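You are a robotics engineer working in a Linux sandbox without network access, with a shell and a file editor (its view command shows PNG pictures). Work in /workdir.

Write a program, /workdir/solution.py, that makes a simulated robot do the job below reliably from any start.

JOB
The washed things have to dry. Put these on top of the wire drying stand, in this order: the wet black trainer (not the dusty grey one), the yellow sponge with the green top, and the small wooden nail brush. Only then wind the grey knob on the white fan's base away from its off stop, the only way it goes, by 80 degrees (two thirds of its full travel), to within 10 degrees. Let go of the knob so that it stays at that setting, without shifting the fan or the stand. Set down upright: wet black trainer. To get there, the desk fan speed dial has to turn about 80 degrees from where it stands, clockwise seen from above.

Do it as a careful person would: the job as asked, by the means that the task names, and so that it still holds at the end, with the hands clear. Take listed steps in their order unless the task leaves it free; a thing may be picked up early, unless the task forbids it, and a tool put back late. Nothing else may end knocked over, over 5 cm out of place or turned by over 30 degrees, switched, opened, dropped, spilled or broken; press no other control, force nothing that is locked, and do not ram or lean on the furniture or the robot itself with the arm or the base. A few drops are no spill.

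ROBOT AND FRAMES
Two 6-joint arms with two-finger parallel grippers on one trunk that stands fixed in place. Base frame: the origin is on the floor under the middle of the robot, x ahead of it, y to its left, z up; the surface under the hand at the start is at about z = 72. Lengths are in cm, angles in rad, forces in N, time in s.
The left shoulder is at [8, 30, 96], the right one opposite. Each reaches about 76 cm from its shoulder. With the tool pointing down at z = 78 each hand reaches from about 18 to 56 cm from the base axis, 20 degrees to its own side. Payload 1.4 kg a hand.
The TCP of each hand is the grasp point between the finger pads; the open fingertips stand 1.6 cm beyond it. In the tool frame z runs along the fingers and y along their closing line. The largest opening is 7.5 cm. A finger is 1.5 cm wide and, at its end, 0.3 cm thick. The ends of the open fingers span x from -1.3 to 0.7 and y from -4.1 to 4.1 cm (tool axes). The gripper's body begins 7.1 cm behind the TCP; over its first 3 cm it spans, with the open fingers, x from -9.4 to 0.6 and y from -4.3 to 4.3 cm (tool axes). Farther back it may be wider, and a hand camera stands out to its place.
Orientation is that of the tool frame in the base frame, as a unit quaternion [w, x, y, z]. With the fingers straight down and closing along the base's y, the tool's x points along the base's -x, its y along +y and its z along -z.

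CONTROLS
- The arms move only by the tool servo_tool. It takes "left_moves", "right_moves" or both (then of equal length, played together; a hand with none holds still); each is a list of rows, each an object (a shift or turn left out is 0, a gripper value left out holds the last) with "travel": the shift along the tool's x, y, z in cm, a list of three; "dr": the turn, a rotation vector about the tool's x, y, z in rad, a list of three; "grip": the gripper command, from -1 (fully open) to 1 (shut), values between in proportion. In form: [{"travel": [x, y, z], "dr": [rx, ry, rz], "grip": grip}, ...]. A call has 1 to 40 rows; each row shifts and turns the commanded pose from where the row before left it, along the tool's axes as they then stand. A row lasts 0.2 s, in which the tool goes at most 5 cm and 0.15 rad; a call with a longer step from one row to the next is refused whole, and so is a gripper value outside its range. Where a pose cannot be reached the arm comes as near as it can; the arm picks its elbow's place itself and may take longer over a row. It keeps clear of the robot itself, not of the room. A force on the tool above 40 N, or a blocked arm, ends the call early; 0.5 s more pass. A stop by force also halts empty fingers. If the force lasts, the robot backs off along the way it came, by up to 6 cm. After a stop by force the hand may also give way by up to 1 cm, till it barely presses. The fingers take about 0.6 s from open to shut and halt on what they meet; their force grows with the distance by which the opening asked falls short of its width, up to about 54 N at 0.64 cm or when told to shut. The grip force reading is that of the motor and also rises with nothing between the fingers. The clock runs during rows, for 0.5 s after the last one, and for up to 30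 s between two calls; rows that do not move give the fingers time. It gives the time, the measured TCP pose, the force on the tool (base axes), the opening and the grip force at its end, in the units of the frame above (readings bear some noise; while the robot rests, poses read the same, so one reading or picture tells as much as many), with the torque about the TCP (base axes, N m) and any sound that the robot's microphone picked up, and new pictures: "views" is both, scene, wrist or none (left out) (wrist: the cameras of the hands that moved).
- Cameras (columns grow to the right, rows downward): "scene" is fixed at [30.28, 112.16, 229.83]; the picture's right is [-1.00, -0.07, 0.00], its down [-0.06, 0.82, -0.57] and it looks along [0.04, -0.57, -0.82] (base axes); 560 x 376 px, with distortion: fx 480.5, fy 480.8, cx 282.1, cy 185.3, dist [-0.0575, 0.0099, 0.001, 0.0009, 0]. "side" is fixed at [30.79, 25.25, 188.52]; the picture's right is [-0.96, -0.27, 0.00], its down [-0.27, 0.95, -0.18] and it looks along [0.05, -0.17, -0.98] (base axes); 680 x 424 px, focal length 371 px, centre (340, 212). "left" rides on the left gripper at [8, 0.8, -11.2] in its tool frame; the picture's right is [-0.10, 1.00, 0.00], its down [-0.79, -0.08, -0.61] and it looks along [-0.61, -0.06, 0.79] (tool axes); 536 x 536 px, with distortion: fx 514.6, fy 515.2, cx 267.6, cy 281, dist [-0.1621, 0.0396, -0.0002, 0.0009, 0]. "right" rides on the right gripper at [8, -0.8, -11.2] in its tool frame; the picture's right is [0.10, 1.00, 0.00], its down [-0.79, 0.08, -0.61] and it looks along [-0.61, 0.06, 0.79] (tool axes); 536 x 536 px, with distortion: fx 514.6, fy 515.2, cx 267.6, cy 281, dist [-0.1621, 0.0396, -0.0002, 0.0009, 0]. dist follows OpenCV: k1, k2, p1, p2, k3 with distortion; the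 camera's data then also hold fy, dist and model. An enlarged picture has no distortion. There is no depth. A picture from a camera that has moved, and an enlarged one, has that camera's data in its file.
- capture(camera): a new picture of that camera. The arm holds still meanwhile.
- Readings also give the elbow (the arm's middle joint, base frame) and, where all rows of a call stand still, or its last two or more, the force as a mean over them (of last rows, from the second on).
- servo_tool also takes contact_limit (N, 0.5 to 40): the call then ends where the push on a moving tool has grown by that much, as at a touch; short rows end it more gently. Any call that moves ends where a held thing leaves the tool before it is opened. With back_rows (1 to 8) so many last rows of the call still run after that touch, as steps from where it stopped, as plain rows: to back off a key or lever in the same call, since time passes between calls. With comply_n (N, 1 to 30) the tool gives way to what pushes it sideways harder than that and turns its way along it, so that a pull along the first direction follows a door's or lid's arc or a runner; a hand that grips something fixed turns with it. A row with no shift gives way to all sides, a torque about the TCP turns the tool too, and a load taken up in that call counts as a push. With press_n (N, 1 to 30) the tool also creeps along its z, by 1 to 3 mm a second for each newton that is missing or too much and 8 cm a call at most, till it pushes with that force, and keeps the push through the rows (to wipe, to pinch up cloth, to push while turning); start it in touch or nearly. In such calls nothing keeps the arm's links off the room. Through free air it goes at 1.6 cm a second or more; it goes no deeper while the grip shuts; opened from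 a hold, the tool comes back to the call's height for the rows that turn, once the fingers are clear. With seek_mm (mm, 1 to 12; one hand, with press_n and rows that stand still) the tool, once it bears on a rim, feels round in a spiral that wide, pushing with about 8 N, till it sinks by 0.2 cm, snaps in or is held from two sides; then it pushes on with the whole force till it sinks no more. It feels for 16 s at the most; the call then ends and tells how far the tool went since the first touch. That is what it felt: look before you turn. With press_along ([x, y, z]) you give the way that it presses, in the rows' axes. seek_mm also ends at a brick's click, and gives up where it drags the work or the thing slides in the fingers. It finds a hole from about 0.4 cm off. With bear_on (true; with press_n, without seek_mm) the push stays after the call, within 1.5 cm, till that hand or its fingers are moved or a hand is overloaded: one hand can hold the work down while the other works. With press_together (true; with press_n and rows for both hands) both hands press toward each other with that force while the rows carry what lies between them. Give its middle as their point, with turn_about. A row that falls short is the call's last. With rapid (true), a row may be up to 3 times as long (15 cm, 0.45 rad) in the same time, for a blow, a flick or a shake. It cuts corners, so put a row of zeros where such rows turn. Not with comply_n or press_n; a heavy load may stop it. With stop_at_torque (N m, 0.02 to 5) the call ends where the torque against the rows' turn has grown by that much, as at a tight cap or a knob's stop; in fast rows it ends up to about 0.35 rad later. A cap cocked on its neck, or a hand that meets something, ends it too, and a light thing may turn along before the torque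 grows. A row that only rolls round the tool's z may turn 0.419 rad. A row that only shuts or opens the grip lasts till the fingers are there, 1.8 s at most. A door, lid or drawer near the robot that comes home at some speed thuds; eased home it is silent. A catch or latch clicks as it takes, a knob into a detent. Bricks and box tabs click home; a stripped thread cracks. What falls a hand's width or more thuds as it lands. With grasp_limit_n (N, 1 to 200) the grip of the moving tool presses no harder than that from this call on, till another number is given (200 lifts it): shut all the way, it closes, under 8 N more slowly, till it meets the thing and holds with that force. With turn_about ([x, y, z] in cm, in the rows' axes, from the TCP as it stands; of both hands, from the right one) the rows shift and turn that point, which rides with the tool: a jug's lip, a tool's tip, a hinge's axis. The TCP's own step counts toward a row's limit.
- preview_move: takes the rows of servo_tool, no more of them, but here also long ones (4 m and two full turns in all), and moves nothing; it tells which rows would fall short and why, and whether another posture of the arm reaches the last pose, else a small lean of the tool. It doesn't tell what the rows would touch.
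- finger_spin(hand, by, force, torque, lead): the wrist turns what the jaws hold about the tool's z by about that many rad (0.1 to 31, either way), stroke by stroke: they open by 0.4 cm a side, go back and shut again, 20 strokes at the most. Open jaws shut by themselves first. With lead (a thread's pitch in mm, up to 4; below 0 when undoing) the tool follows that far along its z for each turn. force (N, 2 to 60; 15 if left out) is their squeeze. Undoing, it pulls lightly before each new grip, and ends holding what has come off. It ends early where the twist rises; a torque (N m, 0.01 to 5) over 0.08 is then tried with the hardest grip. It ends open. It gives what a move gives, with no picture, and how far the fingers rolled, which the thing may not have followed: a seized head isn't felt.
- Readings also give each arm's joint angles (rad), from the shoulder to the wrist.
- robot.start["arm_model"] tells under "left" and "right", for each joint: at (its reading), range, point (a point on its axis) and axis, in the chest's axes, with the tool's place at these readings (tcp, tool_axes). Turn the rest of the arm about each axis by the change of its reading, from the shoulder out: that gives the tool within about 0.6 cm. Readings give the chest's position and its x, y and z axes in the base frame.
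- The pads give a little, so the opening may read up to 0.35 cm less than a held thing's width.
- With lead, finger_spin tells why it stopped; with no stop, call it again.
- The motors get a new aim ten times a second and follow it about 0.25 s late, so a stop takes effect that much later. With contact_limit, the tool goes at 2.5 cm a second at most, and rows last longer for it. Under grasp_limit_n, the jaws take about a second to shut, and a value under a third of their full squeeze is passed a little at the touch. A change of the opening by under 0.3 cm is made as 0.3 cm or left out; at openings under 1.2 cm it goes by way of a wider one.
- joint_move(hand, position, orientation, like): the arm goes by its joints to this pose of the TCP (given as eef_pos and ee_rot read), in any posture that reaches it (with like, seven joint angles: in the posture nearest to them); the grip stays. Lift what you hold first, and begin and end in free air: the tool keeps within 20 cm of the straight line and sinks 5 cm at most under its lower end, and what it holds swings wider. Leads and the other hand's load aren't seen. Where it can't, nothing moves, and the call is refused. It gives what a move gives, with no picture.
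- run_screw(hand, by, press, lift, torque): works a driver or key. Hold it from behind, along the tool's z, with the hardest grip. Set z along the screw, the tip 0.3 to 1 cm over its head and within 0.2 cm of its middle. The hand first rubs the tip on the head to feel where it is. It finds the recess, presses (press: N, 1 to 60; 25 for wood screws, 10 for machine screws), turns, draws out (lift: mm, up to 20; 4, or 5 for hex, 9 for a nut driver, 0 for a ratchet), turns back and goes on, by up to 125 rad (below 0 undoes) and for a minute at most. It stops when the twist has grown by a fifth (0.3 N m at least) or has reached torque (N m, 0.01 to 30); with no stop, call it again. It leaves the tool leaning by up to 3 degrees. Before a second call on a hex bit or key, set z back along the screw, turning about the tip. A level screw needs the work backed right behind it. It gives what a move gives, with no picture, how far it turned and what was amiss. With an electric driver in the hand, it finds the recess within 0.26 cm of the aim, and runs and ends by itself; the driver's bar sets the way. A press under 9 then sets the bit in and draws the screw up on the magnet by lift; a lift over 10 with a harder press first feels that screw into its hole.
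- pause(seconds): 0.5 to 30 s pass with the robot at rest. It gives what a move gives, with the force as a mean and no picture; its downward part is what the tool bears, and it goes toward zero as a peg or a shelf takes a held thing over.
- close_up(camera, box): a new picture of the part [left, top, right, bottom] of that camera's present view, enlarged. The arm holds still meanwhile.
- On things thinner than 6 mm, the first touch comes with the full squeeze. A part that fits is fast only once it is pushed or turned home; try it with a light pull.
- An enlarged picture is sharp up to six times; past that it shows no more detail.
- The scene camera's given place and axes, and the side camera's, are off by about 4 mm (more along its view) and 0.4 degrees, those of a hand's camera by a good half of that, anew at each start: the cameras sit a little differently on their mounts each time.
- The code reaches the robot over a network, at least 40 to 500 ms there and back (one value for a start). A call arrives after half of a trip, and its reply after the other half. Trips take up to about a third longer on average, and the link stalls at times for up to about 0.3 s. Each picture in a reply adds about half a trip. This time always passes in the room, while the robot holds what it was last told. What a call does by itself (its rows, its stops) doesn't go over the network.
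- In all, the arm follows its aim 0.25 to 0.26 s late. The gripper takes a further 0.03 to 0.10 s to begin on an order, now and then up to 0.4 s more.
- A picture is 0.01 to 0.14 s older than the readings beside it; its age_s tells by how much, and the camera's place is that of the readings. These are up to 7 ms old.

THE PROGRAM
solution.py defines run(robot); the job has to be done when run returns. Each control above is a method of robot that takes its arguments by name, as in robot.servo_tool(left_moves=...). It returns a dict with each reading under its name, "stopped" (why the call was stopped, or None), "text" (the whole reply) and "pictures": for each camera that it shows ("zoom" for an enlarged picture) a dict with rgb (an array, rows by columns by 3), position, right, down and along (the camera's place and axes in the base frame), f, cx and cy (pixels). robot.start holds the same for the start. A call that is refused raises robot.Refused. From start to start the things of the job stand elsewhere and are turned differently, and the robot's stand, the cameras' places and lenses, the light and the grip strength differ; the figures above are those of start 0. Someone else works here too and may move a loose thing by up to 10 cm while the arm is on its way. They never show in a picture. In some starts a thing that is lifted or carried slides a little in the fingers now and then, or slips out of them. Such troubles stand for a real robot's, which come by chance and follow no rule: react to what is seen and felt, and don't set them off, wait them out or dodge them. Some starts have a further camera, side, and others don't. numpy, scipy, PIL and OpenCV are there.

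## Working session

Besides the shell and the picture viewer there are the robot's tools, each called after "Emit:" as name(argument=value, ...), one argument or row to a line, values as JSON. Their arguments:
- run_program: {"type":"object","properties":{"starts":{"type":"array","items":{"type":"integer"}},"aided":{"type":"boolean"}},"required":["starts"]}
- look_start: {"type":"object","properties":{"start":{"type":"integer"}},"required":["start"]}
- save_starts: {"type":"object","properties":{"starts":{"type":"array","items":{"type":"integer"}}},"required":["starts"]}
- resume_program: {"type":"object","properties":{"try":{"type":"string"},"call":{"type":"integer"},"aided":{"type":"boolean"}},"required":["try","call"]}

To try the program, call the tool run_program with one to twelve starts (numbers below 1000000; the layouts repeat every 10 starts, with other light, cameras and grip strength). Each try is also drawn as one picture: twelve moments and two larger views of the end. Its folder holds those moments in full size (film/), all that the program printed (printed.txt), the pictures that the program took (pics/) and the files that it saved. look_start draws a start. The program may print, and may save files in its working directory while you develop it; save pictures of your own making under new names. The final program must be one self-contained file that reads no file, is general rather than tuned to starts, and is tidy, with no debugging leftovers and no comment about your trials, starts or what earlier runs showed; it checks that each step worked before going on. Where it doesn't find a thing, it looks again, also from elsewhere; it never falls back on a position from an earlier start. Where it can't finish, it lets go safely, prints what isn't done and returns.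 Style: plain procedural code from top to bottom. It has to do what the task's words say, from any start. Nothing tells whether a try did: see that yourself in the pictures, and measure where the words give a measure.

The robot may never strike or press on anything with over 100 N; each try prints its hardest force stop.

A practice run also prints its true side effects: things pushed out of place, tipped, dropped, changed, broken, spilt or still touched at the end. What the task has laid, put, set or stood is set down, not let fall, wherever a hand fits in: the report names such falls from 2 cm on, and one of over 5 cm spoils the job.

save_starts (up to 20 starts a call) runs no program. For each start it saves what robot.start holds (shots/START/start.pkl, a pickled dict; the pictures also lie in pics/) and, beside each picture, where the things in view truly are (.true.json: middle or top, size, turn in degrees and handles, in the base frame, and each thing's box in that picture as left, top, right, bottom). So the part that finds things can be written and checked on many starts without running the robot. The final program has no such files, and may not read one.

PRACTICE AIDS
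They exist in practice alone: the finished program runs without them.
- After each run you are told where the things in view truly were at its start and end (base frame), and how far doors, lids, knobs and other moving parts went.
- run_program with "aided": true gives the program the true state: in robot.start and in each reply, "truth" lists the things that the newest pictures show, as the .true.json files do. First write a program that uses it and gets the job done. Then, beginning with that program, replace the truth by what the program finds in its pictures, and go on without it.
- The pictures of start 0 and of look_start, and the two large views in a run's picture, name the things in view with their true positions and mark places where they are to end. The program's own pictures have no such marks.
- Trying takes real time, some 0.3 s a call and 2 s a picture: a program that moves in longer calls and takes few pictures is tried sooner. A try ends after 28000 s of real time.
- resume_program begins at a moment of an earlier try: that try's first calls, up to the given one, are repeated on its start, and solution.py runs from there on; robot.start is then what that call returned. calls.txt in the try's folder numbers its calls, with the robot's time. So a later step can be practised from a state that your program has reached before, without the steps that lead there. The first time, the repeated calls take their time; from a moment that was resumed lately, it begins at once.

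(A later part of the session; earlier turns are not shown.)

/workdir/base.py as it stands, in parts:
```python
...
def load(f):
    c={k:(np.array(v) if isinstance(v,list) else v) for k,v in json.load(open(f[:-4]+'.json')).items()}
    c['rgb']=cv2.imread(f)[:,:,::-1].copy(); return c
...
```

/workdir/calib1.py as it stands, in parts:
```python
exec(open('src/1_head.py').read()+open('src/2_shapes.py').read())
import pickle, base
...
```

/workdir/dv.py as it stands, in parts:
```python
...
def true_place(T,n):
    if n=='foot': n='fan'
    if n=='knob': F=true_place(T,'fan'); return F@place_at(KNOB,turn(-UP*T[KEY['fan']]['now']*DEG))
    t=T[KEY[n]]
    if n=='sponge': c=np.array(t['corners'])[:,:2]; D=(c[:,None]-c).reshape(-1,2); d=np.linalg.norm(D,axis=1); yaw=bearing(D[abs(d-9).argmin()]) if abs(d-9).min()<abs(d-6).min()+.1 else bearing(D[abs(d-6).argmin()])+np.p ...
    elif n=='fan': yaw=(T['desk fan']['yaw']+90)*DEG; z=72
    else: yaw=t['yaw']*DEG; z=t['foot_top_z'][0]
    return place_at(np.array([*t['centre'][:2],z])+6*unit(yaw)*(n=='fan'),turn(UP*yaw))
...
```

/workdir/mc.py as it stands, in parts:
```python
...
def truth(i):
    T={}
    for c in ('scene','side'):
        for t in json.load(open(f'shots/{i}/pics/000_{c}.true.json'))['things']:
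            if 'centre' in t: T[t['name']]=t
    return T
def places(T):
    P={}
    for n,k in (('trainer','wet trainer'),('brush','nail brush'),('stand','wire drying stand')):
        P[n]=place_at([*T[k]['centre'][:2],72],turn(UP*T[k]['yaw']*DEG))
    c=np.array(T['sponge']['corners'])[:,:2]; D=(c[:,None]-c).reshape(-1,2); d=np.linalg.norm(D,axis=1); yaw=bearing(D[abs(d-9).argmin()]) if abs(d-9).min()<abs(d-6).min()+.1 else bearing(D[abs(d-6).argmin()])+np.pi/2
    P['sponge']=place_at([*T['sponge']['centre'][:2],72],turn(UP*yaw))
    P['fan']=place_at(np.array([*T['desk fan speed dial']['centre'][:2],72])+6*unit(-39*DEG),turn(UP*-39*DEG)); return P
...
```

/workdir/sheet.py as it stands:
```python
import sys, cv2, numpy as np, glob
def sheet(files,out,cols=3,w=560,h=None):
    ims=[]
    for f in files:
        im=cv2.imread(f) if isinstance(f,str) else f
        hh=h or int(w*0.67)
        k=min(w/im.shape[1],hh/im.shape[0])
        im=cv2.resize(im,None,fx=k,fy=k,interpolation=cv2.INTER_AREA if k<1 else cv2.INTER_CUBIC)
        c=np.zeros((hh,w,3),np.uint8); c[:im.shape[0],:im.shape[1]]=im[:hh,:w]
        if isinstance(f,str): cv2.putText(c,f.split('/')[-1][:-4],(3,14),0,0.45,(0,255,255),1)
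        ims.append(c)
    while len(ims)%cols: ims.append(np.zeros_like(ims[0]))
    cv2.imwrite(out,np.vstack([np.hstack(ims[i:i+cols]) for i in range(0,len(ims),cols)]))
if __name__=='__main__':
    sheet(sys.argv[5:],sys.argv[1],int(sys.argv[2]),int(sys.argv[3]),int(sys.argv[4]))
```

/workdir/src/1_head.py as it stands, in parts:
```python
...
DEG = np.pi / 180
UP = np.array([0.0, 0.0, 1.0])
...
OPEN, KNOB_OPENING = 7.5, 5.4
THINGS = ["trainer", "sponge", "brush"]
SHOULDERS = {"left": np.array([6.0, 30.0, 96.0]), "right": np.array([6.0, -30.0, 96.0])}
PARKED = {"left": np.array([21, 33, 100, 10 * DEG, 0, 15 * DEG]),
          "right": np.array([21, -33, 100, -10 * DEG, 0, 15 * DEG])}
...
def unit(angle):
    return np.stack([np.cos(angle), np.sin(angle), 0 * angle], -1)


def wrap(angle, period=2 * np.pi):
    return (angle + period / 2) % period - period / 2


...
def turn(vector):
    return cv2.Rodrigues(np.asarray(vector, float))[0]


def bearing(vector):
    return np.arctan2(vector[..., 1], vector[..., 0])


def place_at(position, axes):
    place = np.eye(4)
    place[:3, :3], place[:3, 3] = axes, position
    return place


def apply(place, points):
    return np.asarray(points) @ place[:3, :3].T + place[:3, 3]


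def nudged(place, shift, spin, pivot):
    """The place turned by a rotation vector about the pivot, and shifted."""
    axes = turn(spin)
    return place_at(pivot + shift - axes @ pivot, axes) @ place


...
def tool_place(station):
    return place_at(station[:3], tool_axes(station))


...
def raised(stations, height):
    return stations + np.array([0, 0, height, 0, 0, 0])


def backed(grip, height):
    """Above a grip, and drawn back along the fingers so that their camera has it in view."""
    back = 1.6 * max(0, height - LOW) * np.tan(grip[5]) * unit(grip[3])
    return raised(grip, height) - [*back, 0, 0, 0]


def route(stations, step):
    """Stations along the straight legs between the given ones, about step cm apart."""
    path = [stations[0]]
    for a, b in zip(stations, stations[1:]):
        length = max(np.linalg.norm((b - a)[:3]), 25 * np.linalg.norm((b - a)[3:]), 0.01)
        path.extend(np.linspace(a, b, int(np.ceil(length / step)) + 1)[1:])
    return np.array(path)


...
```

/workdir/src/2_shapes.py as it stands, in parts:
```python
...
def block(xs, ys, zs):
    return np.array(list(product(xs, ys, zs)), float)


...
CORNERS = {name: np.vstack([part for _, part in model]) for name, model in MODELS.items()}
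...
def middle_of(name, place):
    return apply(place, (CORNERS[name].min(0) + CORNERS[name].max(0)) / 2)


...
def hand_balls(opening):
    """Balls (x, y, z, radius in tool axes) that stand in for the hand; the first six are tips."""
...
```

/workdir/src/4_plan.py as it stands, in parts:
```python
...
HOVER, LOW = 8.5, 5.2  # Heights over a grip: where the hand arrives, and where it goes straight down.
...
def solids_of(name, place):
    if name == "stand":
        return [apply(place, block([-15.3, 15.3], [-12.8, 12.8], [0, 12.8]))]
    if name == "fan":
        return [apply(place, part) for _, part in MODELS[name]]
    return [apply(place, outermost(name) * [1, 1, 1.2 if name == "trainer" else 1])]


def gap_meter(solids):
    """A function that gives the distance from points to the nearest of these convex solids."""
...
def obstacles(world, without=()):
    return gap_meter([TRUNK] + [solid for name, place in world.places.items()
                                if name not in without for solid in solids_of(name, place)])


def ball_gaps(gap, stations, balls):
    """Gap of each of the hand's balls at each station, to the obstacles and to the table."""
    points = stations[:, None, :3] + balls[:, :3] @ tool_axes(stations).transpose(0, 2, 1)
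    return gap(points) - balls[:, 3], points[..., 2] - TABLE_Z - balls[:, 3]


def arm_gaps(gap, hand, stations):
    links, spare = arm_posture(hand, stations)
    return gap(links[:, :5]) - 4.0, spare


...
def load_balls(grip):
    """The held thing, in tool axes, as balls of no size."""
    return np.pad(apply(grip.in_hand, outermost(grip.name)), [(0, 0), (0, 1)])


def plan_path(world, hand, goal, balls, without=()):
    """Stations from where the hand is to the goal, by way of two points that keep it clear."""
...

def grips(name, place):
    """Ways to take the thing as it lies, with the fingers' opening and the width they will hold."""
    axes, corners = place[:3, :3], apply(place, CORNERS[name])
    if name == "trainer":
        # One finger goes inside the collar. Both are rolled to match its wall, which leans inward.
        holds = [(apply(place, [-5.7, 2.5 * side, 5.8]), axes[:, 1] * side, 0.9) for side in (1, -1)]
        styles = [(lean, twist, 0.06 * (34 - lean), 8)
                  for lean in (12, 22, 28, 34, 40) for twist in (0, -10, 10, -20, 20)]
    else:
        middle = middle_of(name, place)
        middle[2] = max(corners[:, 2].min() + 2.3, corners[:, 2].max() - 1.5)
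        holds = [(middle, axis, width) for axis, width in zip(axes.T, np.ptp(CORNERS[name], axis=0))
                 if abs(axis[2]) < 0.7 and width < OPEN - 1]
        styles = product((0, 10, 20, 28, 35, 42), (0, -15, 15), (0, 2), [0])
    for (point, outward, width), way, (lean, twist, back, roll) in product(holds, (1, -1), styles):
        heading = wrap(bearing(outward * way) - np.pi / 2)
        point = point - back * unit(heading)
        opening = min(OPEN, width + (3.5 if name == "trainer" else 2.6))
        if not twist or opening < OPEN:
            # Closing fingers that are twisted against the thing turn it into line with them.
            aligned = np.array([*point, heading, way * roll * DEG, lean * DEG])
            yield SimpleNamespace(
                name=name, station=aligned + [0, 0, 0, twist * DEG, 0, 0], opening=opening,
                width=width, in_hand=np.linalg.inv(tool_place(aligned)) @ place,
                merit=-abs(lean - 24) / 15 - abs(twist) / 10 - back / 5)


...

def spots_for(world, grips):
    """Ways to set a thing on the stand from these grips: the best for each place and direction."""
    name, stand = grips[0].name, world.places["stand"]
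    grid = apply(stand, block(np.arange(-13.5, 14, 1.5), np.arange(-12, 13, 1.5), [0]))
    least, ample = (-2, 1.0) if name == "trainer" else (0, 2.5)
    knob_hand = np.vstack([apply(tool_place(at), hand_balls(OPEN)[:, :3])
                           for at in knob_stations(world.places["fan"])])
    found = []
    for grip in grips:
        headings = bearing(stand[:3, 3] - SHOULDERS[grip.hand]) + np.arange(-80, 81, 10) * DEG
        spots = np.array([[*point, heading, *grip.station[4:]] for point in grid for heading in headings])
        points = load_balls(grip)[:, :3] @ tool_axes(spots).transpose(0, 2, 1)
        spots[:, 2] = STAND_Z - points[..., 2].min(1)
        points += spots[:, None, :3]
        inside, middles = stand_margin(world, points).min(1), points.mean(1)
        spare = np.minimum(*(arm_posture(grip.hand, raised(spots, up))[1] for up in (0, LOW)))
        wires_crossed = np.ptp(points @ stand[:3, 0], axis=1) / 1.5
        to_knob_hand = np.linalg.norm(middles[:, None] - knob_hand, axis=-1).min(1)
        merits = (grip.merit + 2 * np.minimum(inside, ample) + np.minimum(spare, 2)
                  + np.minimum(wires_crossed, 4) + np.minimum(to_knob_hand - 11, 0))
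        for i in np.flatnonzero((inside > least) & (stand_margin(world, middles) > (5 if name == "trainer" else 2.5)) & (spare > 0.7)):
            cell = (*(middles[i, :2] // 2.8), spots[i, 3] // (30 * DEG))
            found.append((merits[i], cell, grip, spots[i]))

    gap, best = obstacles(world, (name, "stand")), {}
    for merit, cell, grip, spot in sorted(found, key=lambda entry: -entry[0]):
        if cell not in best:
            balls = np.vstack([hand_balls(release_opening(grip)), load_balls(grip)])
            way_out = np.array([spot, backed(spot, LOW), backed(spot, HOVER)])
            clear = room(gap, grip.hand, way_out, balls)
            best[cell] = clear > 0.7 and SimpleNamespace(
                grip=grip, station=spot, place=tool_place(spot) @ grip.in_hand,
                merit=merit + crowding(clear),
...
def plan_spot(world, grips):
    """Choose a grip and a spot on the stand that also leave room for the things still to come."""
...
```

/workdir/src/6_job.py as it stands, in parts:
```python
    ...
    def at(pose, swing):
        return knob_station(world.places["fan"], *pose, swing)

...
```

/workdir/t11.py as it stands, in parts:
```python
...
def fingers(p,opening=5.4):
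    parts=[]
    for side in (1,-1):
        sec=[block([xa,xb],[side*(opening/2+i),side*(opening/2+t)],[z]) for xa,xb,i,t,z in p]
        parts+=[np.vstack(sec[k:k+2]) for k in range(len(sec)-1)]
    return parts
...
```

```bash
cd /workdir && for r in 66 68; do grep -E "== plan|search|fit (brush|sponge)" runs/020_start$r/log.txt | cut -c1-170; done; python3 sheet.py v/a.png 2 700 470 $(ls runs/020_start66/film/* | tail -1) $(ls runs/020_start68/film/* | tail -1); ls runs/020_start66/film/
```

```text
   search fan #0 q 0.88 (array([ 66.5, -32.6,  72. ]), array([0., 0., 1.])) err [ 0.6 -0.7  0.  -7.3] tilt None
   search stand #0 q 0.91 (array([49.4,  2.5, 72. ]), array([0., 0., 1.])) err [ 0.3 -0.2  0.   0.6] tilt 0
   search trainer #0 q 0.79 (array([53.2, 39. , 72. ]), array([0., 0., 1.])) err [ 0.2 -0.5  0.  -1.1] tilt 0
   search sponge #0 q 0.65 (array([ 30.1, -24.4,  72. ]), array([0., 0., 1.])) err [ 0.6 -0.4  0.   0.5] tilt None
   search brush #0 q 0.76 (array([29.3, 12.9, 72. ]), array([0., 0., 1.])) err [ 0.1 -0.5  0.   1.7] tilt 0
== plan trainer ('left', '54.9 33.4 77.8 -48.1 -8.0 28.0', '4.2', '->', '39.1 -3.8 90.6 -92.3 -8.0 28.0', '11.9')
== plan sponge ('right', '30.1 -24.4 74.3 72.8 0.0 28.0', '4.2', '->', '53.9 -4.8 87.1 47.0 0.0 28.0', '14.5')
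   fit sponge #5 q 0.79 up [0. 0.] moved 1.4 err [-0.3  0.5  0.1 -2. ] tilt None
   fit sponge #6 q 0.83 up [0. 0.] moved 1.1 err [-0.5 -0.6  0.1 -0.7] tilt None
   fit sponge #7 q 0.56 up [0. 0.] moved 0.5 err [-0.2 -0.2  0.1 -0.7] tilt None
   fit sponge #9 q 0.82 up [ 0. -0.] moved 1.2 err [ 0.1 -0.8 -0.  -1.7] tilt None
   fit sponge #10 q 0.74 up [ 0. -0.] moved 0.9 err [ 0.4  0.  -0.  -0.6] tilt None
== plan brush ('left', '29.3 12.9 74.3 -103.3 0.0 20.0', '0.2', '->', '52.1 10.1 87.1 -62.4 0.0 20.0', '11.2')
   fit brush #11 q 0.80 up [0. 0.] moved 0.7 err [-0.1 -0.4 -0.5 -1. ] tilt 0
   fit brush #12 q 0.03 up [0. 0.] moved 4.1 err [-7.6  2.1 -0.5 -9.9] tilt 0
   search brush #13 q 0.72 (array([35.2,  8.8, 73.8]), array([-1. ,  0.3,  0. ])) err [ 1.6 -1.3  1.8  1.8] tilt 0
   search fan #0 q 0.93 (array([ 60.9, -32. ,  72. ]), array([0., 0., 1.])) err [-0.1 -0.   0.  -6.4] tilt None
   search stand #0 q 0.89 (array([49.7,  4. , 72. ]), array([0., 0., 1.])) err [-0.2  0.4  0.   0.8] tilt 0
   search trainer #0 q 0.74 (array([36.3, 36.8, 72. ]), array([0., 0., 1.])) err [-0.6 -0.1  0.  -2.6] tilt 0
   search sponge #0 q 0.82 (array([ 30. , -28.5,  72. ]), array([0., 0., 1.])) err [ 0.   0.5  0.  -2.5] tilt None
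   search brush #0 q 0.45 (array([24.4,  5.2, 72. ]), array([0., 0., 1.])) err [-0.5 -0.1  0.  -5.7] tilt 0
   search brush #1 q 0.74 (array([24.7,  4.9, 72. ]), array([0., 0., 1.])) err [-0.2 -0.4  0.   2.3] tilt 0
== plan trainer ('left', '30.0 34.1 77.8 44.4 8.0 22.0', '4.2', '->', '42.8 14.9 90.6 -10.7 8.0 22.0', '12.2')
== plan sponge ('right', '30.0 -28.5 74.3 38.8 0.0 20.0', '3.7', '->', '40.7 0.5 87.1 77.8 0.0 20.0', '14.5')
   fit sponge #6 q 0.87 up [0. 0.] moved 2.7 err [-1.8 -1.2  0.8 -3.9] tilt None
   fit sponge #7 q 0.79 up [0. 0.] moved 0.8 err [-1.1 -0.9  0.8 -5.2] tilt None
   fit sponge #8 q 0.63 up [0. 0.] moved 0.2 err [-1.  -1.1  0.8 -5.2] tilt None
   fit sponge #10 q 0.79 up [0. 0.] moved 0.8 err [-0.2 -1.6 -0.  -3.5] tilt None
   fit sponge #11 q 0.90 up [0. 0.] moved 2.3 err [-0.1  0.4 -0.  -0.2] tilt None
== plan brush ('right', '24.7 4.9 74.3 93.3 0.0 28.0', '4.2', '->', '52.4 -3.7 87.1 -2.2 0.0 28.0', '15.2')
   fit brush #12 q 0.96 up [0. 0.] moved 1.2 err [-0.2 -1.  -1.  -3.3] tilt 0
   fit brush #13 q -0.19 up [0. 0.] moved 2.2 err [-4.5 -4.2 -1.   8.9] tilt 0
   search brush #14 q 0.00 False 
   search brush #15 q 0.94 (array([29.3,  9.2, 72. ]), array([0., 0., 1.])) err [-0.4  2.2  0.  -0.4] tilt 0
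== plan brush None
00_0s.png
01_6s.png
02_29s.png
03_40s.png
04_54s.png
05_70s.png
06_84s.png
07_95s.png
08_106s.png
09_122s.png
10_137s.png
11_143s.png
```

View /workdir/v/a.png

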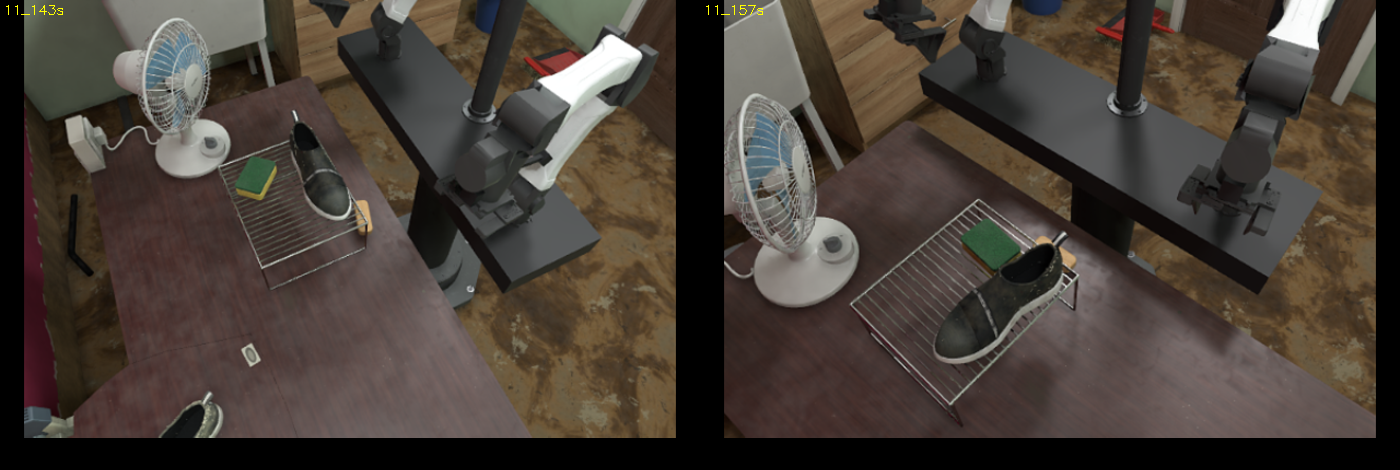

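```bash
cd /workdir && export OMP_NUM_THREADS=1 OPENBLAS_NUM_THREADS=1 && cat > t15.py <<'E'
exec(open('dv.py').read())
np.set_printoptions(suppress=True,precision=1)
import os
seen=set()
for d in sorted(glob.glob('runs/0*')):
    if not os.path.exists(d+'/rec.pkl'): continue
    R=pickle.load(open(d+'/rec.pkl','rb')); st=int(d.split('start')[-1].split('_')[0]) if 'start' in d else -1
    if not R or st<0: continue
    out=''
    for n in THINGS:
        prev=None
        for e in R:
            try: P=true_place(e['T'],n); S=true_place(e['T'],'stand')
            except KeyError: continue
            if abs(P[2,3]-72)>0.5: break
            if prev is not None and np.linalg.norm((P-prev)[:2,3])>3:
                g=gap_meter(solids_of('stand',S))(apply(P,CORNERS[n]*[1,1,.1])+UP*5).min()
                out+=' %s %s by %s d%.1f turn %.0f gap %.1f'%(n,P[:2,3],(P-prev)[:2,3],np.linalg.norm((P-prev)[:2,3]),wrap(bearing(P[:3,0])-bearing(prev[:3,0]),np.pi)/DEG,g)
            prev=P
    if out or st not in seen: print(d[5:],out) if out else None
    seen.add(st)
print(len(seen))
E
python3 t15.py
```

```text
009_start1  trainer [39.  32.2] by [ 6.  -0.2] d6.0 turn 5 gap 1.1
012_start1  trainer [35.1 40.8] by [2.1 8.4] d8.7 turn 4 gap 9.1
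012_start2  trainer [35.6 42.2] by [-6.4  0.5] d6.4 turn -4 gap 12.1
012_start5  trainer [53.6 37.7] by [2.1 4.6] d5.1 turn -2 gap 12.8
012_start6  trainer [52.5 48.1] by [-0.5  8.6] d8.6 turn 6 gap 21.1
012_start7  brush [39.3  9.3] by [ 2.9 -6.7] d7.3 turn 0 gap 1.5
013_start11  trainer [39.1 37.1] by [6.1 4.7] d7.7 turn 7 gap 5.9
013_start12  trainer [36.3 38. ] by [-5.7 -3.7] d6.8 turn -1 gap 9.9
013_start13  trainer [52.6 27. ] by [ 3.3 -3.1] d4.5 turn 1 gap 8.6
013_start9  trainer [52.1 43.3] by [5.4 2.7] d6.0 turn -2 gap 12.8
014_start42  brush [40.5  2.8] by [5.3 1. ] d5.4 turn 0 gap 2.0
014_start45  trainer [53.6 27.5] by [ 2.1 -5.6] d6.0 turn 7 gap 2.9
014_start49  trainer [47.  49.2] by [0.3 8.6] d8.6 turn -6 gap 19.1
020_start66  brush [33.6 10.1] by [ 4.4 -3.3] d5.5 turn -2 gap -0.2
020_start68  brush [29.7  7. ] by [4.8 1.7] d5.1 turn -2 gap 3.1
020_start69  brush [33.   9.2] by [ 3.  -4.5] d5.4 turn 1 gap 2.1
45
```

```bash
cd /workdir && cp -r src src_v20 && python3 - <<'E'
import re
p='src/1_head.py'; s=open(p).read()
a=s.index('def backed'); b=s.index('def route')
s=s[:a]+'''def backed(grip, height):
    """Above a grip in the plane of the fingers, and drawn back so that their camera sees it."""
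    heading, roll, lean = grip[3:]
    back = 1.6 * max(0, height - LOW) * np.tan(lean) * unit(heading)
    aside = height * np.tan(roll) * unit(heading + np.pi / 2)
    return raised(grip, height) - [*(back + aside), 0, 0, 0]


'''+s[b:]
open(p,'w').write(s)

p='src/4_plan.py'; s=open(p).read()
a=s.index('def grips('); b=s.index('def spots_for')
s=s[:a]+'''def trainer_grips(place):
    """One finger goes inside the collar. Both are rolled to match its wall, which leans inward."""
    for side, way, lean, twist in product((1, -1), (1, -1), (12, 22, 28, 34, 40), range(-20, 21, 10)):
        heading = wrap(bearing(place[:3, 1] * side * way) - np.pi / 2)
        point = apply(place, [-5.7, 2.5 * side, 5.8]) - 0.06 * (34 - lean) * unit(heading)
        aligned = np.array([*point, heading, way * 8 * DEG, lean * DEG])
        yield SimpleNamespace(
            kind=(side, way, lean), station=aligned + [0, 0, 0, twist * DEG, 0, 0], aligned=aligned,
            width=0.9, opening=4.4, merit=-abs(lean - 27) / 15 - abs(twist) / 10)


def block_grips(name, place):
    """Grips across a small thing; in a tight place twisted, rolled aside or near its end.

    It may be set down with a little more or less lean, since it then swings level in the fingers.
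    """
    heights, middle = apply(place, CORNERS[name])[:, 2], middle_of(name, place)
    middle[2] = max(heights.min() + 2.3, heights.max() - 1.5)
    for axis, width in zip(place[:3, :3].T, np.ptp(CORNERS[name], axis=0)):
        if abs(axis[2]) > 0.7 or width > OPEN - 1:
            continue
        opening = min(OPEN, width + 2.6)
        twists, rolls = ((0, -15, 15), (0, -15, 15, -28, 28)) if opening < OPEN else ((0,), (0, -18, 18))
        for way, lean, back, twist, roll, tilt in product(
                (1, -1), range(0, 50, 7), (0, 1.5, 3), twists, rolls, (0, -14, 14)):
            heading = wrap(bearing(axis * way) - np.pi / 2)
            square = np.array([*(middle - back * unit(heading)), heading, 0, lean * DEG])
            lower_finger = (opening / 2 + 0.3) * np.sin(abs(roll) * DEG)
            yield SimpleNamespace(
                kind=lean + tilt, width=width, opening=opening,
                station=backed(square + np.array([0, 0, 0, twist, roll, 0]) * DEG,
                               max(0, lower_finger - 0.9)),
                aligned=square + np.array([0, 0, 0, 0, roll / 2, tilt]) * DEG,
                merit=-abs(lean - 24) / 15 - abs(twist) / 10 - back ** 2 / 8 - abs(roll) / 8 - abs(tilt) / 7)


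def clear_grips(world, name, without=()):
    """The grips that a hand can reach and has room for, best first; of each kind only the best.

    Closing fingers turn the thing into line with them: it is then held as from "aligned".
    """
    place, gap, best = world.places[name], obstacles(world, (name, *without)), {}
    grips = list(trainer_grips(place) if name == "trainer" else block_grips(name, place))
    descents = np.array([backed(grip.station, height) for height in (0, 2.5, LOW, HOVER) for grip in grips])
    to_hand = ball_gaps(gap, descents, hand_balls(max(grip.opening for grip in grips)))[0].min(1)
    for hand in SHOULDERS:
        to_arm, spares = arm_gaps(gap, hand, descents)
        clears = np.minimum(to_hand, to_arm.min(1)).reshape(4, -1).min(0)
        for grip, clear, spare in zip(grips, clears, spares.reshape(4, -1).min(0)):
            merit = grip.merit + 0.5 * min(spare, 3) + min(clear, 3) + 3 * min(clear - 1.5, 0)
            rival = best.get((hand, grip.kind))
            if clear > 0 and spare > 0.5 and (not rival or merit > rival.merit):
                best[hand, grip.kind] = SimpleNamespace(**{
                    **vars(grip), "name": name, "hand": hand, "merit": merit, "clear": clear,
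                    "in_hand": np.linalg.inv(tool_place(grip.aligned)) @ place})
    return sorted(best.values(), key=lambda grip: -grip.merit)[:16]


'''+s[b:]
s=s.replace("spots = np.array([[*point, heading, *grip.station[4:]] for point in grid for heading in headings])","spots = np.array([[*point, heading, *grip.aligned[4:]] for point in grid for heading in headings])")
s=s.replace('''        merits = (grip.merit + 2 * np.minimum(inside, ample) + np.minimum(spare, 2)
                  + np.minimum(wires_crossed, 4) + np.minimum(to_knob_hand - 11, 0))
''','''        merits = (grip.merit + 2 * np.minimum(inside, ample) + np.minimum(spare, 2)
                  + np.minimum(wires_crossed, 4) + np.minimum(to_knob_hand - 11, 0))
        for later in THINGS[THINGS.index(name) + 1:]:
            # Leave room over what still lies on the table, in case that is moved toward the stand.
            apart = np.linalg.norm((points - world.places[later][:3, 3])[..., :2], axis=-1).min(1)
            merits += (0.25 if name == "trainer" else 0.1) * np.minimum(apart - 18, 0)
''')
open(p,'w').write(s)
E
cat > mc2.py <<'E'
# mc2.py 'layouts' thing n : nominal plan up to the thing, then n displaced copies of it
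exec(open('mc.py').read().split('ims=[]')[0])
def jitter(P,rng):
    for n in('stand','trainer','sponge','brush'):
        for k in range(200):
            s=3 if n=='stand' else 5
            Q=nudged(P[n],np.r_[rng.uniform(-s,s,2),0],UP*(rng.uniform(-3.2,3.2) if n!='stand' else rng.integers(4)*np.pi/2+rng.uniform(-.25,.25)),P[n][:3,3])
            if free(P,n,Q,3.5): P[n]=Q; break
def free(P,n,Q,m):
    w=SimpleNamespace(places={k:v for k,v in P.items() if k!=n and v[2,3]<80}); C=apply(Q,CORNERS[n]*[1,1,0.1]+UP)
    return obstacles(w)(C).min()>m and C[:,0].min()>22 and gap_meter(solids_of(n,Q))(np.vstack([apply(v,CORNERS[k]*[1,1,.1]+UP) for k,v in w.places.items()])).min()>m
def one(w,n):
    P=w.places; G=clear_grips(w,n)
    if not G: return None,'NO GRIP'
    sp=plan_spot(w,G)
    if not sp: return None,'NO SPOT'
    g=sp.grip; B=hand_balls(g.opening); p1=plan_path(w,g.hand,backed(g.station,HOVER),hand_balls(OPEN))
    w.at[g.hand]=backed(g.station,LOW); w.held=g
    p2=plan_path(w,g.hand,raised(sp.station,4.5),np.vstack([B,load_balls(g)]),(n,)); w.held=None
    old=P[n]; P[n]=sp.place; w.at[g.hand]=backed(sp.station,HOVER); p3=plan_path(w,g.hand,PARKED[g.hand],B); w.at=dict(PARKED); P[n]=old
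    return sp,'%s l%d r%d t%d c%.1f g%.1f s%.1f%s'%(g.hand[0],round(g.station[5]/DEG),round(g.station[4]/DEG),round((g.aligned-g.station)[5]/DEG),g.clear,g.merit,sp.merit-g.merit,'' if p1 and p2 and p3 else ' PATH %s'%[bool(p) for p in(p1,p2,p3)])
if __name__=='__main__':
  for i in eval(sys.argv[1]):
    rng=np.random.default_rng(i); P=places(truth(i%10)); t0=time.time()
    if i>=10: jitter(P,rng)
    w=SimpleNamespace(places=P,at=dict(PARKED),held=None); out=[]; bad=[]; tot=0
    for n in THINGS:
        if n==sys.argv[2]:
            base=P[n]
            for k in range(400):
                if tot==int(sys.argv[3]): break
                Q=nudged(base,rng.uniform(4.5,10)*unit(rng.uniform(-3.2,3.2)),UP*rng.uniform(-.13,.13),base[:3,3])
                gs=gap_meter(solids_of('stand',P['stand']))(apply(Q,CORNERS[n]*[1,1,.1])+UP*5).min()
                if not free(P,n,Q,-0.3) or (gs>4 and k<300): continue
                tot+=1; P[n]=Q; sp,txt=one(w,n); P[n]=base
                if not sp or 'PATH' in txt or sp.grip.clear<0.7 or len(sys.argv)>4: bad.append('     (%.1f %.1f %.0f) gap %.1f %s'%(*Q[:2,3],bearing(Q[:3,0])/DEG,gs,txt))
        sp,txt=one(w,n); out.append(n[:2]+' '+txt)
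        if not sp: break
        P[n]=sp.place
    print(i,*out,'%d/%d'%(len(bad),tot),'%.0fs'%(time.time()-t0),sep=' | ',flush=True)
    for b in bad: print(b)
E
export OMP_NUM_THREADS=1 OPENBLAS_NUM_THREADS=1; (python3 mc2.py 'range(5)' brush 10 > o1.txt 2>&1 & python3 mc2.py 'range(5,10)' brush 10 > o2.txt 2>&1; wait); cat o1.txt o2.txt
```

```text
0 | tr l l28 r8 t0 c13.9 g3.4 s8.0 | sp r l28 r0 t0 c6.0 g4.2 s11.0 | br r l49 r0 t0 c3.1 g1.7 s10.1 | 0/10 | 70s
1 | tr l l28 r-8 t0 c6.8 g4.4 s6.2 | sp r l28 r0 t0 c2.0 g3.3 s10.9 | br l l49 r0 t0 c2.7 g2.3 s8.8 | 0/10 | 68s
2 | tr l l22 r8 t0 c14.9 g2.0 s7.8 | sp r l49 r0 t0 c6.5 g2.8 s11.0 | br l l28 r0 t0 c3.2 g4.2 s9.5 | 0/10 | 68s
3 | tr l l40 r-8 t0 c9.8 g3.6 s3.7 | sp r l28 r0 t0 c3.6 g4.2 s10.3 | br r l35 r0 t0 c2.3 g1.6 s9.4 | 0/10 | 69s
4 | tr l l22 r-8 t0 c1.5 g0.6 s7.4 | sp r l42 r0 t0 c2.3 g2.3 s11.0 | br l l21 r0 t0 c2.7 g4.0 s11.0 | 1/10 | 72s
     (37.6 9.9 -120) gap -0.1 r l42 r-28 t0 c0.0 g-10.1 s11.0
5 | tr l l34 r-8 t0 c6.1 g4.0 s6.9 | sp r l42 r0 t0 c6.5 g3.3 s10.7 | br r l28 r0 t0 c3.0 g4.2 s11.0 | 0/10 | 73s
6 | tr l l28 r-8 t0 c9.8 g4.4 s5.4 | sp r l28 r0 t0 c6.3 g4.2 s10.9 | br l l21 r15 t0 c2.5 g1.9 s11.0 | 2/10 | 72s
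     (33.2 7.1 -107) gap 0.2 r l21 r-28 t0 c0.4 g-6.3 s11.0
     (33.0 6.1 -102) gap 0.7 r l21 r-28 t0 c0.4 g-6.4 s11.0
7 | tr l l40 r8 t0 c8.2 g3.6 s4.7 | sp r l42 r0 t14 c8.5 g1.3 s10.9 | br l l42 r0 t0 c3.1 g3.3 s9.3 | 0/10 | 71s
8 | tr l l28 r8 t0 c4.9 g4.4 s7.6 | sp r l21 r0 t0 c2.7 g4.0 s10.9 | br r l28 r0 t0 c3.5 g4.2 s11.0 | 6/10 | 59s
     (29.6 0.3 85) gap 2.8 r l28 r-15 t0 c0.5 g-3.1 s10.7
     (31.6 8.3 94) gap 1.0 r l35 r-28 t0 c0.1 g-7.0 s10.9
     (32.5 3.3 86) gap 0.2 NO GRIP
     (31.6 4.8 85) gap 1.1 NO GRIP
     (32.4 11.0 93) gap 0.4 NO GRIP
     (32.2 11.9 87) gap 1.0 NO GRIP
9 | tr l l34 r-8 t0 c10.6 g4.0 s6.7 | sp r l28 r0 t0 c3.2 g4.0 s10.9 | br l l21 r0 t0 c2.6 g3.6 s10.9 | 0/10 | 76s
```

```bash
cd /workdir && export OMP_NUM_THREADS=1 OPENBLAS_NUM_THREADS=1 && cat > t16.py <<'E'
import sys
exec(open('mc.py').read().split('ims=[]')[0])
np.set_printoptions(suppress=True,precision=1,linewidth=200)
P=places(truth(8)); P['brush']=place_at([32.5,3.3,72],turn(UP*86*DEG)); del P['trainer'],P['sponge']
w=SimpleNamespace(places=P); gap=obstacles(w,('brush',))
G=[g for g in block_grips('brush',P['brush']) if g.kind==round(g.station[5]/DEG)]
B=hand_balls(6.2); rows=[]
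for g in G:
    d=np.array([backed(g.station,h) for h in (0,2.5,LOW,HOVER)]); th=ball_gaps(gap,d,B)[0]
    for hand in SHOULDERS:
        ta,sp=arm_gaps(gap,hand,d)
        if sp.min()>0.5: rows.append((min(th.min(),ta.min()),hand,g.station[3:]/DEG,th.min(1),th.argmin(1),ta.min(),sp.min()))
rows.sort(key=lambda r:-r[0])
for r in rows[:12]: print(*r)
print(B)
print(apply(P['stand'],block([-15.3,15.3],[-12.8,12.8],[0])))
E
python3 t16.py
```

```text
-1.1090968027493417 right [101. -28.  28.] [-1.1  0.2  1.6  2.2] [ 1  1  1 16] 2.943151220875478 9.180511293431422
-1.109102710972934 left [-109.   28.   28.] [-1.1  0.2  1.6  2.5] [0 0 0 0] 3.4137075246497055 5.262923974598072
-1.1094155868316662 right [101. -28.  28.] [-1.1  0.2  1.6  2.1] [ 1  1  1 16] 2.8385165102592893 8.384893586905394
-1.1094214950552583 left [-109.   28.   28.] [-1.1  0.2  1.6  2.5] [0 0 0 0] 3.3915575612056728 5.679161058390818
-1.1097343709139906 right [101. -28.  28.] [-1.1  0.2  1.6  2. ] [ 1  1  1 16] 2.6518416485860534 7.619426627793613
-1.1097402791375899 left [-109.   28.   28.] [-1.1  0.2  1.6  2.5] [0 0 0 0] 3.3768157109135153 6.1513955400221505
-1.1447879139085628 left [-109.   28.   35.] [-1.1  0.1  1.5  2.3] [6 6 6 6] 4.044665218067674 4.906851690455647
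-1.1451066979908873 left [-109.   28.   35.] [-1.1  0.1  1.5  2.3] [6 6 6 6] 3.9876380823754936 5.171092372908439
-1.1454254820732188 left [-109.   28.   35.] [-1.1  0.1  1.5  2.3] [6 6 6 6] 3.9469292757970678 5.504246004716351
-1.1458937225156915 right [101. -28.  35.] [-1.1  0.1  1.5  2.3] [7 7 7 7] 3.2673850512290485 7.63361941731739
-1.146212506598016 right [101. -28.  35.] [-1.1  0.1  1.5  2.3] [7 7 7 7] 3.0711320176535892 6.910577968204715
-1.1465312906803475 right [101. -28.  35.] [-1.1  0.1  1.5  2.3] [7 7 7 7] 2.872249236442798 6.22234576686161
[[ -0.3   3.3   1.1   0.5]
 [ -0.3  -3.3   1.1   0.5]
 [ -0.3   3.6  -1.    0.8]
 [ -0.3  -3.6  -1.    0.8]
 [ -2.2   3.6  -1.3   0.8]
 [ -2.2  -3.6  -1.3   0.8]
 [ -0.6   4.   -3.6   1.2]
 [ -0.6  -4.   -3.6   1.2]
 [ -4.6   4.   -3.6   1.2]
 [ -4.6  -4.   -3.6   1.2]
 [ -0.8   4.3  -6.    1.5]
 [ -0.8  -4.3  -6.    1.5]
 [ -8.    4.3  -6.2   1.5]
 [ -8.   -4.3  -6.2   1.5]
 [ -7.6  -3.2  -8.8   2. ]
 [ -7.6   0.   -8.8   2. ]
 [ -7.6   3.2  -8.8   2. ]
 [ -4.4  -3.2  -8.8   2. ]
 [ -4.4   0.   -8.8   2. ]
 [ -4.4   3.2  -8.8   2. ]
 [ -1.2  -3.2  -8.8   2. ]
 [ -1.2   0.   -8.8   2. ]
 [ -1.2   3.2  -8.8   2. ]
 [ -4.4   0.  -12.5   3.4]
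 [ -4.4   0.  -17.    3.8]
 [  1.5   0.  -14.5   1. ]
 [  4.8   0.  -12.9   1. ]
 [  8.    0.  -11.2   1.7]]
[[ 66.1  15.3  72. ]
 [ 64.3 -10.2  72. ]
 [ 35.5  17.4  72. ]
 [ 33.7  -8.1  72. ]]
```

```bash
cd /workdir && python3 - <<'E'
p='src/4_plan.py'; s=open(p).read()
s=s.replace('''        return [apply(place, block([-15.3, 15.3], [-12.8, 12.8], [0, 12.8]))]
''','''        # Fingertips may go a little way under its top, between the legs and over their rails.
        ends, sides = ([14.7, 15.3], [-14.7, -15.3]), ([12.2, 12.8], [-12.2, -12.8])
        core = np.vstack([block([-15.3, 15.3], [-12.8, 12.8], [12.2, 12.8]),
                          block([-11, 11], [-8.5, 8.5], [0])])
        legs = [block(xs, ys, [0, 12.8]) for xs in ends for ys in sides]
        rails = [block(xs, [-12.8, 12.8], [0, 0.5]) for xs in ends]
        return [apply(place, solid) for solid in [core, *legs, *rails]]
''')
open(p,'w').write(s)
p='mc2.py'; s=open(p).read()
s=s.replace("def jitter(","def box_of(n,P): return [apply(P,block([-15.3,15.3],[-12.8,12.8],[0,12.8]))] if n=='stand' else solids_of(n,P)\ndef jitter(")
s=s.replace("gap_meter(solids_of('stand',P['stand']))","gap_meter(box_of('stand',P['stand']))").replace("return obstacles(w)(C).min()>m and","return gap_meter([S for k,v in w.places.items() for S in box_of(k,v)])(C).min()>m and").replace("gap_meter(solids_of(n,Q))(np","gap_meter(box_of(n,Q))(np")
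open(p,'w').write(s)
E
export OMP_NUM_THREADS=1 OPENBLAS_NUM_THREADS=1; (python3 mc2.py '[8,4]' brush 12 > o1.txt 2>&1 & python3 mc2.py '[6,9]' brush 12 > o2.txt 2>&1; wait); cat o1.txt o2.txt
```

```text
8 | tr l l28 r8 t0 c4.9 g4.4 s7.6 | sp r l21 r0 t0 c2.7 g4.0 s10.9 | br r l28 r0 t0 c3.5 g4.2 s11.0 | 1/12 | 87s
     (32.5 3.3 86) gap 0.2 r l35 r-28 t0 c0.4 g-5.5 s10.9
4 | tr l l22 r-8 t0 c1.5 g0.6 s7.4 | sp r l42 r0 t0 c2.3 g2.3 s11.0 | br l l21 r0 t0 c2.7 g4.0 s11.0 | 0/12 | 84s
6 | tr l l28 r-8 t0 c9.8 g4.4 s5.4 | sp r l28 r0 t0 c6.3 g4.2 s10.9 | br l l21 r15 t0 c2.5 g1.9 s11.0 | 0/12 | 88s
9 | tr l l34 r-8 t0 c10.6 g4.0 s6.7 | sp r l28 r0 t0 c3.2 g4.0 s10.9 | br l l21 r0 t0 c2.6 g3.6 s10.9 | 0/12 | 83s
```

```bash
cd /workdir && export OMP_NUM_THREADS=1 OPENBLAS_NUM_THREADS=1; (timeout 570 python3 mc2.py 'range(10,30)' brush 3 > o1.txt 2>&1 & timeout 570 python3 mc2.py 'range(30,50)' sponge 3 > o2.txt 2>&1; wait); cat o1.txt o2.txt | cut -c1-150
```

```text
10 | tr l l34 r-8 t0 c3.0 g2.0 s7.5 | sp r l35 r0 t0 c8.8 g3.8 s11.0 | br l l28 r0 t0 c2.9 g4.2 s10.2 | 0/3 | 37s
11 | tr l l28 r8 t0 c5.4 g4.4 s7.0 | sp r l49 r0 t0 c4.4 g2.8 s11.0 | br r l28 r0 t0 c4.7 g4.2 s11.0 | 0/3 | 35s
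12 | tr l l28 r8 t0 c7.1 g4.4 s7.9 | sp l l49 r0 t0 c3.5 g2.8 s10.8 | br l l21 r0 t0 c3.1 g4.3 s10.8 | 0/3 | 38s
13 | tr l l40 r-8 t0 c8.2 g3.6 s1.4 | sp r l28 r-18 t0 c4.2 g2.0 s9.3 | br r l35 r0 t0 c3.1 g3.8 s7.2 | 0/3 | 36s
14 | tr l l22 r-8 t0 c6.5 g2.0 s7.3 | sp r l21 r0 t0 c1.4 g2.3 s10.5 | br r l28 r0 t0 c3.1 g4.2 s11.0 | 0/3 | 41s
15 | tr l l28 r-8 t0 c4.4 g4.4 s8.0 | sp r l42 r0 t0 c8.4 g3.3 s11.0 | br r l28 r0 t0 c5.8 g4.2 s11.0 | 0/3 | 38s
16 | tr l l40 r-8 t0 c12.5 g3.6 s6.3 | sp r l28 r0 t0 c6.2 g4.2 s10.7 | br r l14 r0 t0 c2.7 g2.1 s10.6 | 0/3 | 39s
17 | tr l l40 r8 t0 c7.0 g3.6 s2.8 | sp r l49 r0 t0 c7.6 g2.8 s10.1 | br l l21 r0 t14 c3.2 g2.3 s8.4 | 0/3 | 36s
18 | tr l l34 r8 t0 c7.3 g4.0 s7.1 | sp r l28 r0 t0 c6.4 g4.2 s11.0 | br l l21 r0 t0 c1.8 g1.4 s11.0 | 0/3 | 42s
19 | tr l l28 r-8 t0 c10.2 g4.4 s7.7 | sp l l21 r0 t0 c2.8 g4.1 s10.9 | br l l28 r15 t0 c3.1 g2.1 s10.7 | 0/3 | 41s
20 | tr l l28 r-8 t0 c3.8 g1.6 s8.0 | sp r l42 r0 t0 c9.6 g3.3 s11.0 | br l l28 r0 t0 c5.0 g4.2 s10.0 | 0/3 | 38s
21 | tr l l22 r8 t0 c4.6 g1.9 s7.7 | sp r l49 r0 t0 c6.5 g2.8 s11.0 | br r l28 r0 t0 c3.4 g4.2 s10.7 | 0/3 | 35s
22 | tr l l28 r8 t0 c6.6 g4.4 s8.0 | sp r l49 r0 t0 c8.1 g2.8 s11.0 | br l l35 r0 t0 c3.9 g3.8 s11.0 | 0/3 | 34s
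23 | tr l l40 r8 t0 c9.0 g3.6 s2.6 | sp r l28 r0 t0 c1.6 g2.8 s10.8 | br r l21 r15 t14 c1.8 g-3.3 s9.7 PATH [False, False, True] | 0/3 | 33s
24 | tr l l40 r8 t0 c8.5 g3.6 s6.2 | sp r l49 r0 t0 c3.0 g2.5 s11.0 | br r l7 r0 t0 c2.0 g2.3 s11.0 | 1/3 | 37s
30 | tr l l34 r8 t0 c6.7 g4.0 s8.0 | sp r l35 r0 t0 c5.9 g3.8 s11.0 | br l l21 r0 t0 c2.0 g1.8 s10.7 | 0/3 | 43s
31 | tr l l22 r8 t0 c0.3 g-4.0 s4.7 | sp r l28 r0 t0 c3.0 g4.2 s11.0 | br l l35 r0 t0 c5.4 g3.8 s9.7 | 0/3 | 40s
32 | tr l l40 r8 t0 c13.7 g3.6 s4.0 | sp r l42 r0 t14 c7.6 g1.3 s10.7 | br l l28 r0 t0 c3.2 g4.2 s10.6 | 0/3 | 39s
33 | tr l l40 r8 t0 c4.8 g3.6 s2.1 | sp r l14 r0 t14 c2.0 g0.8 s11.0 | br r l28 r0 t14 c3.1 g2.2 s10.7 | 0/3 | 40s
34 | tr l l40 r-8 t0 c8.5 g3.6 s6.3 | sp r l35 r0 t0 c4.3 g3.8 s11.0 | br r l7 r0 t0 c1.3 g-0.1 s11.0 | 0/3 | 44s
35 | tr l l40 r8 t0 c6.9 g3.6 s6.6 | sp r l28 r0 t0 c6.5 g4.2 s11.0 | br l l21 r0 t0 c4.5 g4.3 s10.1 | 0/3 | 44s
36 | tr l l34 r8 t0 c18.1 g4.0 s7.7 | sp r l7 r0 t0 c2.4 g2.8 s10.2 | br r l28 r-15 t0 c2.1 g1.4 s10.6 | 0/3 | 45s
37 | tr l l28 r8 t0 c2.5 g3.9 s6.4 | sp r l28 r0 t14 c4.1 g2.2 s11.0 | br l l28 r0 t0 c5.4 g4.2 s10.8 | 0/3 | 46s
38 | tr l l28 r-8 t0 c7.2 g4.4 s6.4 | sp r l14 r0 t0 c3.2 g3.8 s10.8 | br r l28 r0 t0 c3.8 g4.2 s11.0 | 0/3 | 44s
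39 | tr l l34 r-8 t0 c4.6 g4.0 s7.8 | sp l l14 r0 t0 c1.6 g1.3 s10.8 | br l l21 r0 t0 c1.7 g3.0 s10.9 | 1/3 | 36s
     (30.0 -4.5 -173) gap 0.4 NO GRIP
40 | tr l l28 r8 t0 c14.0 g2.3 s8.0 | sp r l35 r0 t0 c6.8 g3.8 s11.0 | br l l21 r0 t0 c5.1 g4.3 s9.8 | 0/3 | 42s
41 | tr l l40 r8 t0 c1.8 g0.5 s7.5 | sp l l49 r0 t0 c6.1 g2.8 s10.6 | br l l28 r0 t0 c2.9 g4.1 s10.9 | 0/3 | 43s
42 | tr l l28 r8 t0 c2.9 g4.4 s7.8 | sp r l49 r0 t0 c9.0 g2.8 s11.0 | br r l35 r0 t0 c6.2 g3.8 s9.9 | 0/3 | 41s
```

```bash
cd /workdir && export OMP_NUM_THREADS=1 OPENBLAS_NUM_THREADS=1; cat > mc3.py <<'E'
# feasibility only: mc3.py 'layouts' thing n  (displaced in any direction; grips and spots, no look-ahead)
exec(open('mc2.py').read().split("if __name__")[0])
n=sys.argv[2]; tot=0; nb=0
for i in eval(sys.argv[1]):
    rng=np.random.default_rng(i); P=places(truth(i%10))
    if i>=10: jitter(P,rng)
    w=SimpleNamespace(places=P,at=dict(PARKED),held=None); base=P[n]; k=0
    for m in THINGS[:THINGS.index(n)]: del P[m]
    while k<int(sys.argv[3]):
        Q=nudged(base,rng.uniform(4.5,10)*unit(rng.uniform(-3.2,3.2)),UP*rng.uniform(-.13,.13),base[:3,3])
        if not free(P,n,Q,-0.3): k+=0.01; continue
        k+=1; tot+=1; P[n]=Q; G=clear_grips(w,n); S=G and (spots_for(w,G[:3]) or spots_for(w,G)); P[n]=base
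        gs=gap_meter(box_of('stand',P['stand']))(apply(Q,CORNERS[n]*[1,1,.1])+UP*5).min()
        if not S: nb+=1; print(i,'(%.1f %.1f %.0f) gap %.1f'%(*Q[:2,3],bearing(Q[:3,0])/DEG,gs),'NO SPOT %s'%[(g.hand[0],g.kind) for g in G] if G else 'NO GRIP',flush=True)
print(nb,tot)
E
(timeout 570 python3 mc3.py 'range(10)' trainer 30 > o1.txt 2>&1 & timeout 570 python3 mc3.py 'range(10,70)' trainer 5 > o2.txt 2>&1; wait); cat o1.txt o2.txt | cut -c1-150
```

```text
0 300
46 (64.1 42.0 -172) gap 20.4 NO GRIP
1 300
```

```bash
cd /workdir && export OMP_NUM_THREADS=1 OPENBLAS_NUM_THREADS=1; cat > t17.py <<'E'
exec(open('mc2.py').read().split("if __name__")[0])
np.set_printoptions(suppress=True,precision=1,linewidth=200)
i=23; rng=np.random.default_rng(i); P=places(truth(i%10)); jitter(P,rng); w=SimpleNamespace(places=P,at=dict(PARKED),held=None)
for n in THINGS[:2]: sp,t=one(w,n); P[n]=sp.place
for n in P: print(n,P[n][:3,3],bearing(P[n][:3,0])/DEG)
sp,t=one(w,'brush'); g=sp.grip; print(t,g.station[:3],g.station[3:]/DEG)
gap=obstacles(w)
for h in (0,2.5,LOW,HOVER):
    s=backed(g.station,h)[None]; a=ball_gaps(gap,s,hand_balls(OPEN))[0]; print(h,s[0,:3],a.min(),a.argmin(),arm_gaps(gap,g.hand,s))
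E
python3 t17.py
```

```text
trainer [55.7 10.3 84.8] 143.24820428171287
brush [28.1 -1.5 72. ] 1.3252231274437376
stand [59.7  2.9 72. ] 171.45660152034847
sponge [50.2 -0.2 84.8] 71.50080599376284
fan [ 66. -32.  72.] -39.0
r l21 r15 t14 c1.8 g-3.3 s9.7 PATH [False, False, True] [28.1 -1.5 74.3] [-193.7   15.    21. ]
0 [28.1 -1.5 74.3] 1.1782787371253816 2 (array([[ 6.1,  9.1,  8.9, 10.6, 10.1]]), array([1.1]))
2.5 [28.3 -0.8 76.8] 1.1342358961302068 0 (array([[ 6.1,  9. , 11.2, 10.6, 11.9]]), array([1.2]))
5.2 [28.5 -0.1 79.5] 1.8270624130075916 27 (array([[ 6.1,  8.9, 11.3, 11.7, 13.7]]), array([1.3]))
8.5 [30.7  0.2 82.8] 2.668127940561713 27 (array([[ 7.3, 10.2, 13.1, 14.2, 15.5]]), array([0.8]))
```

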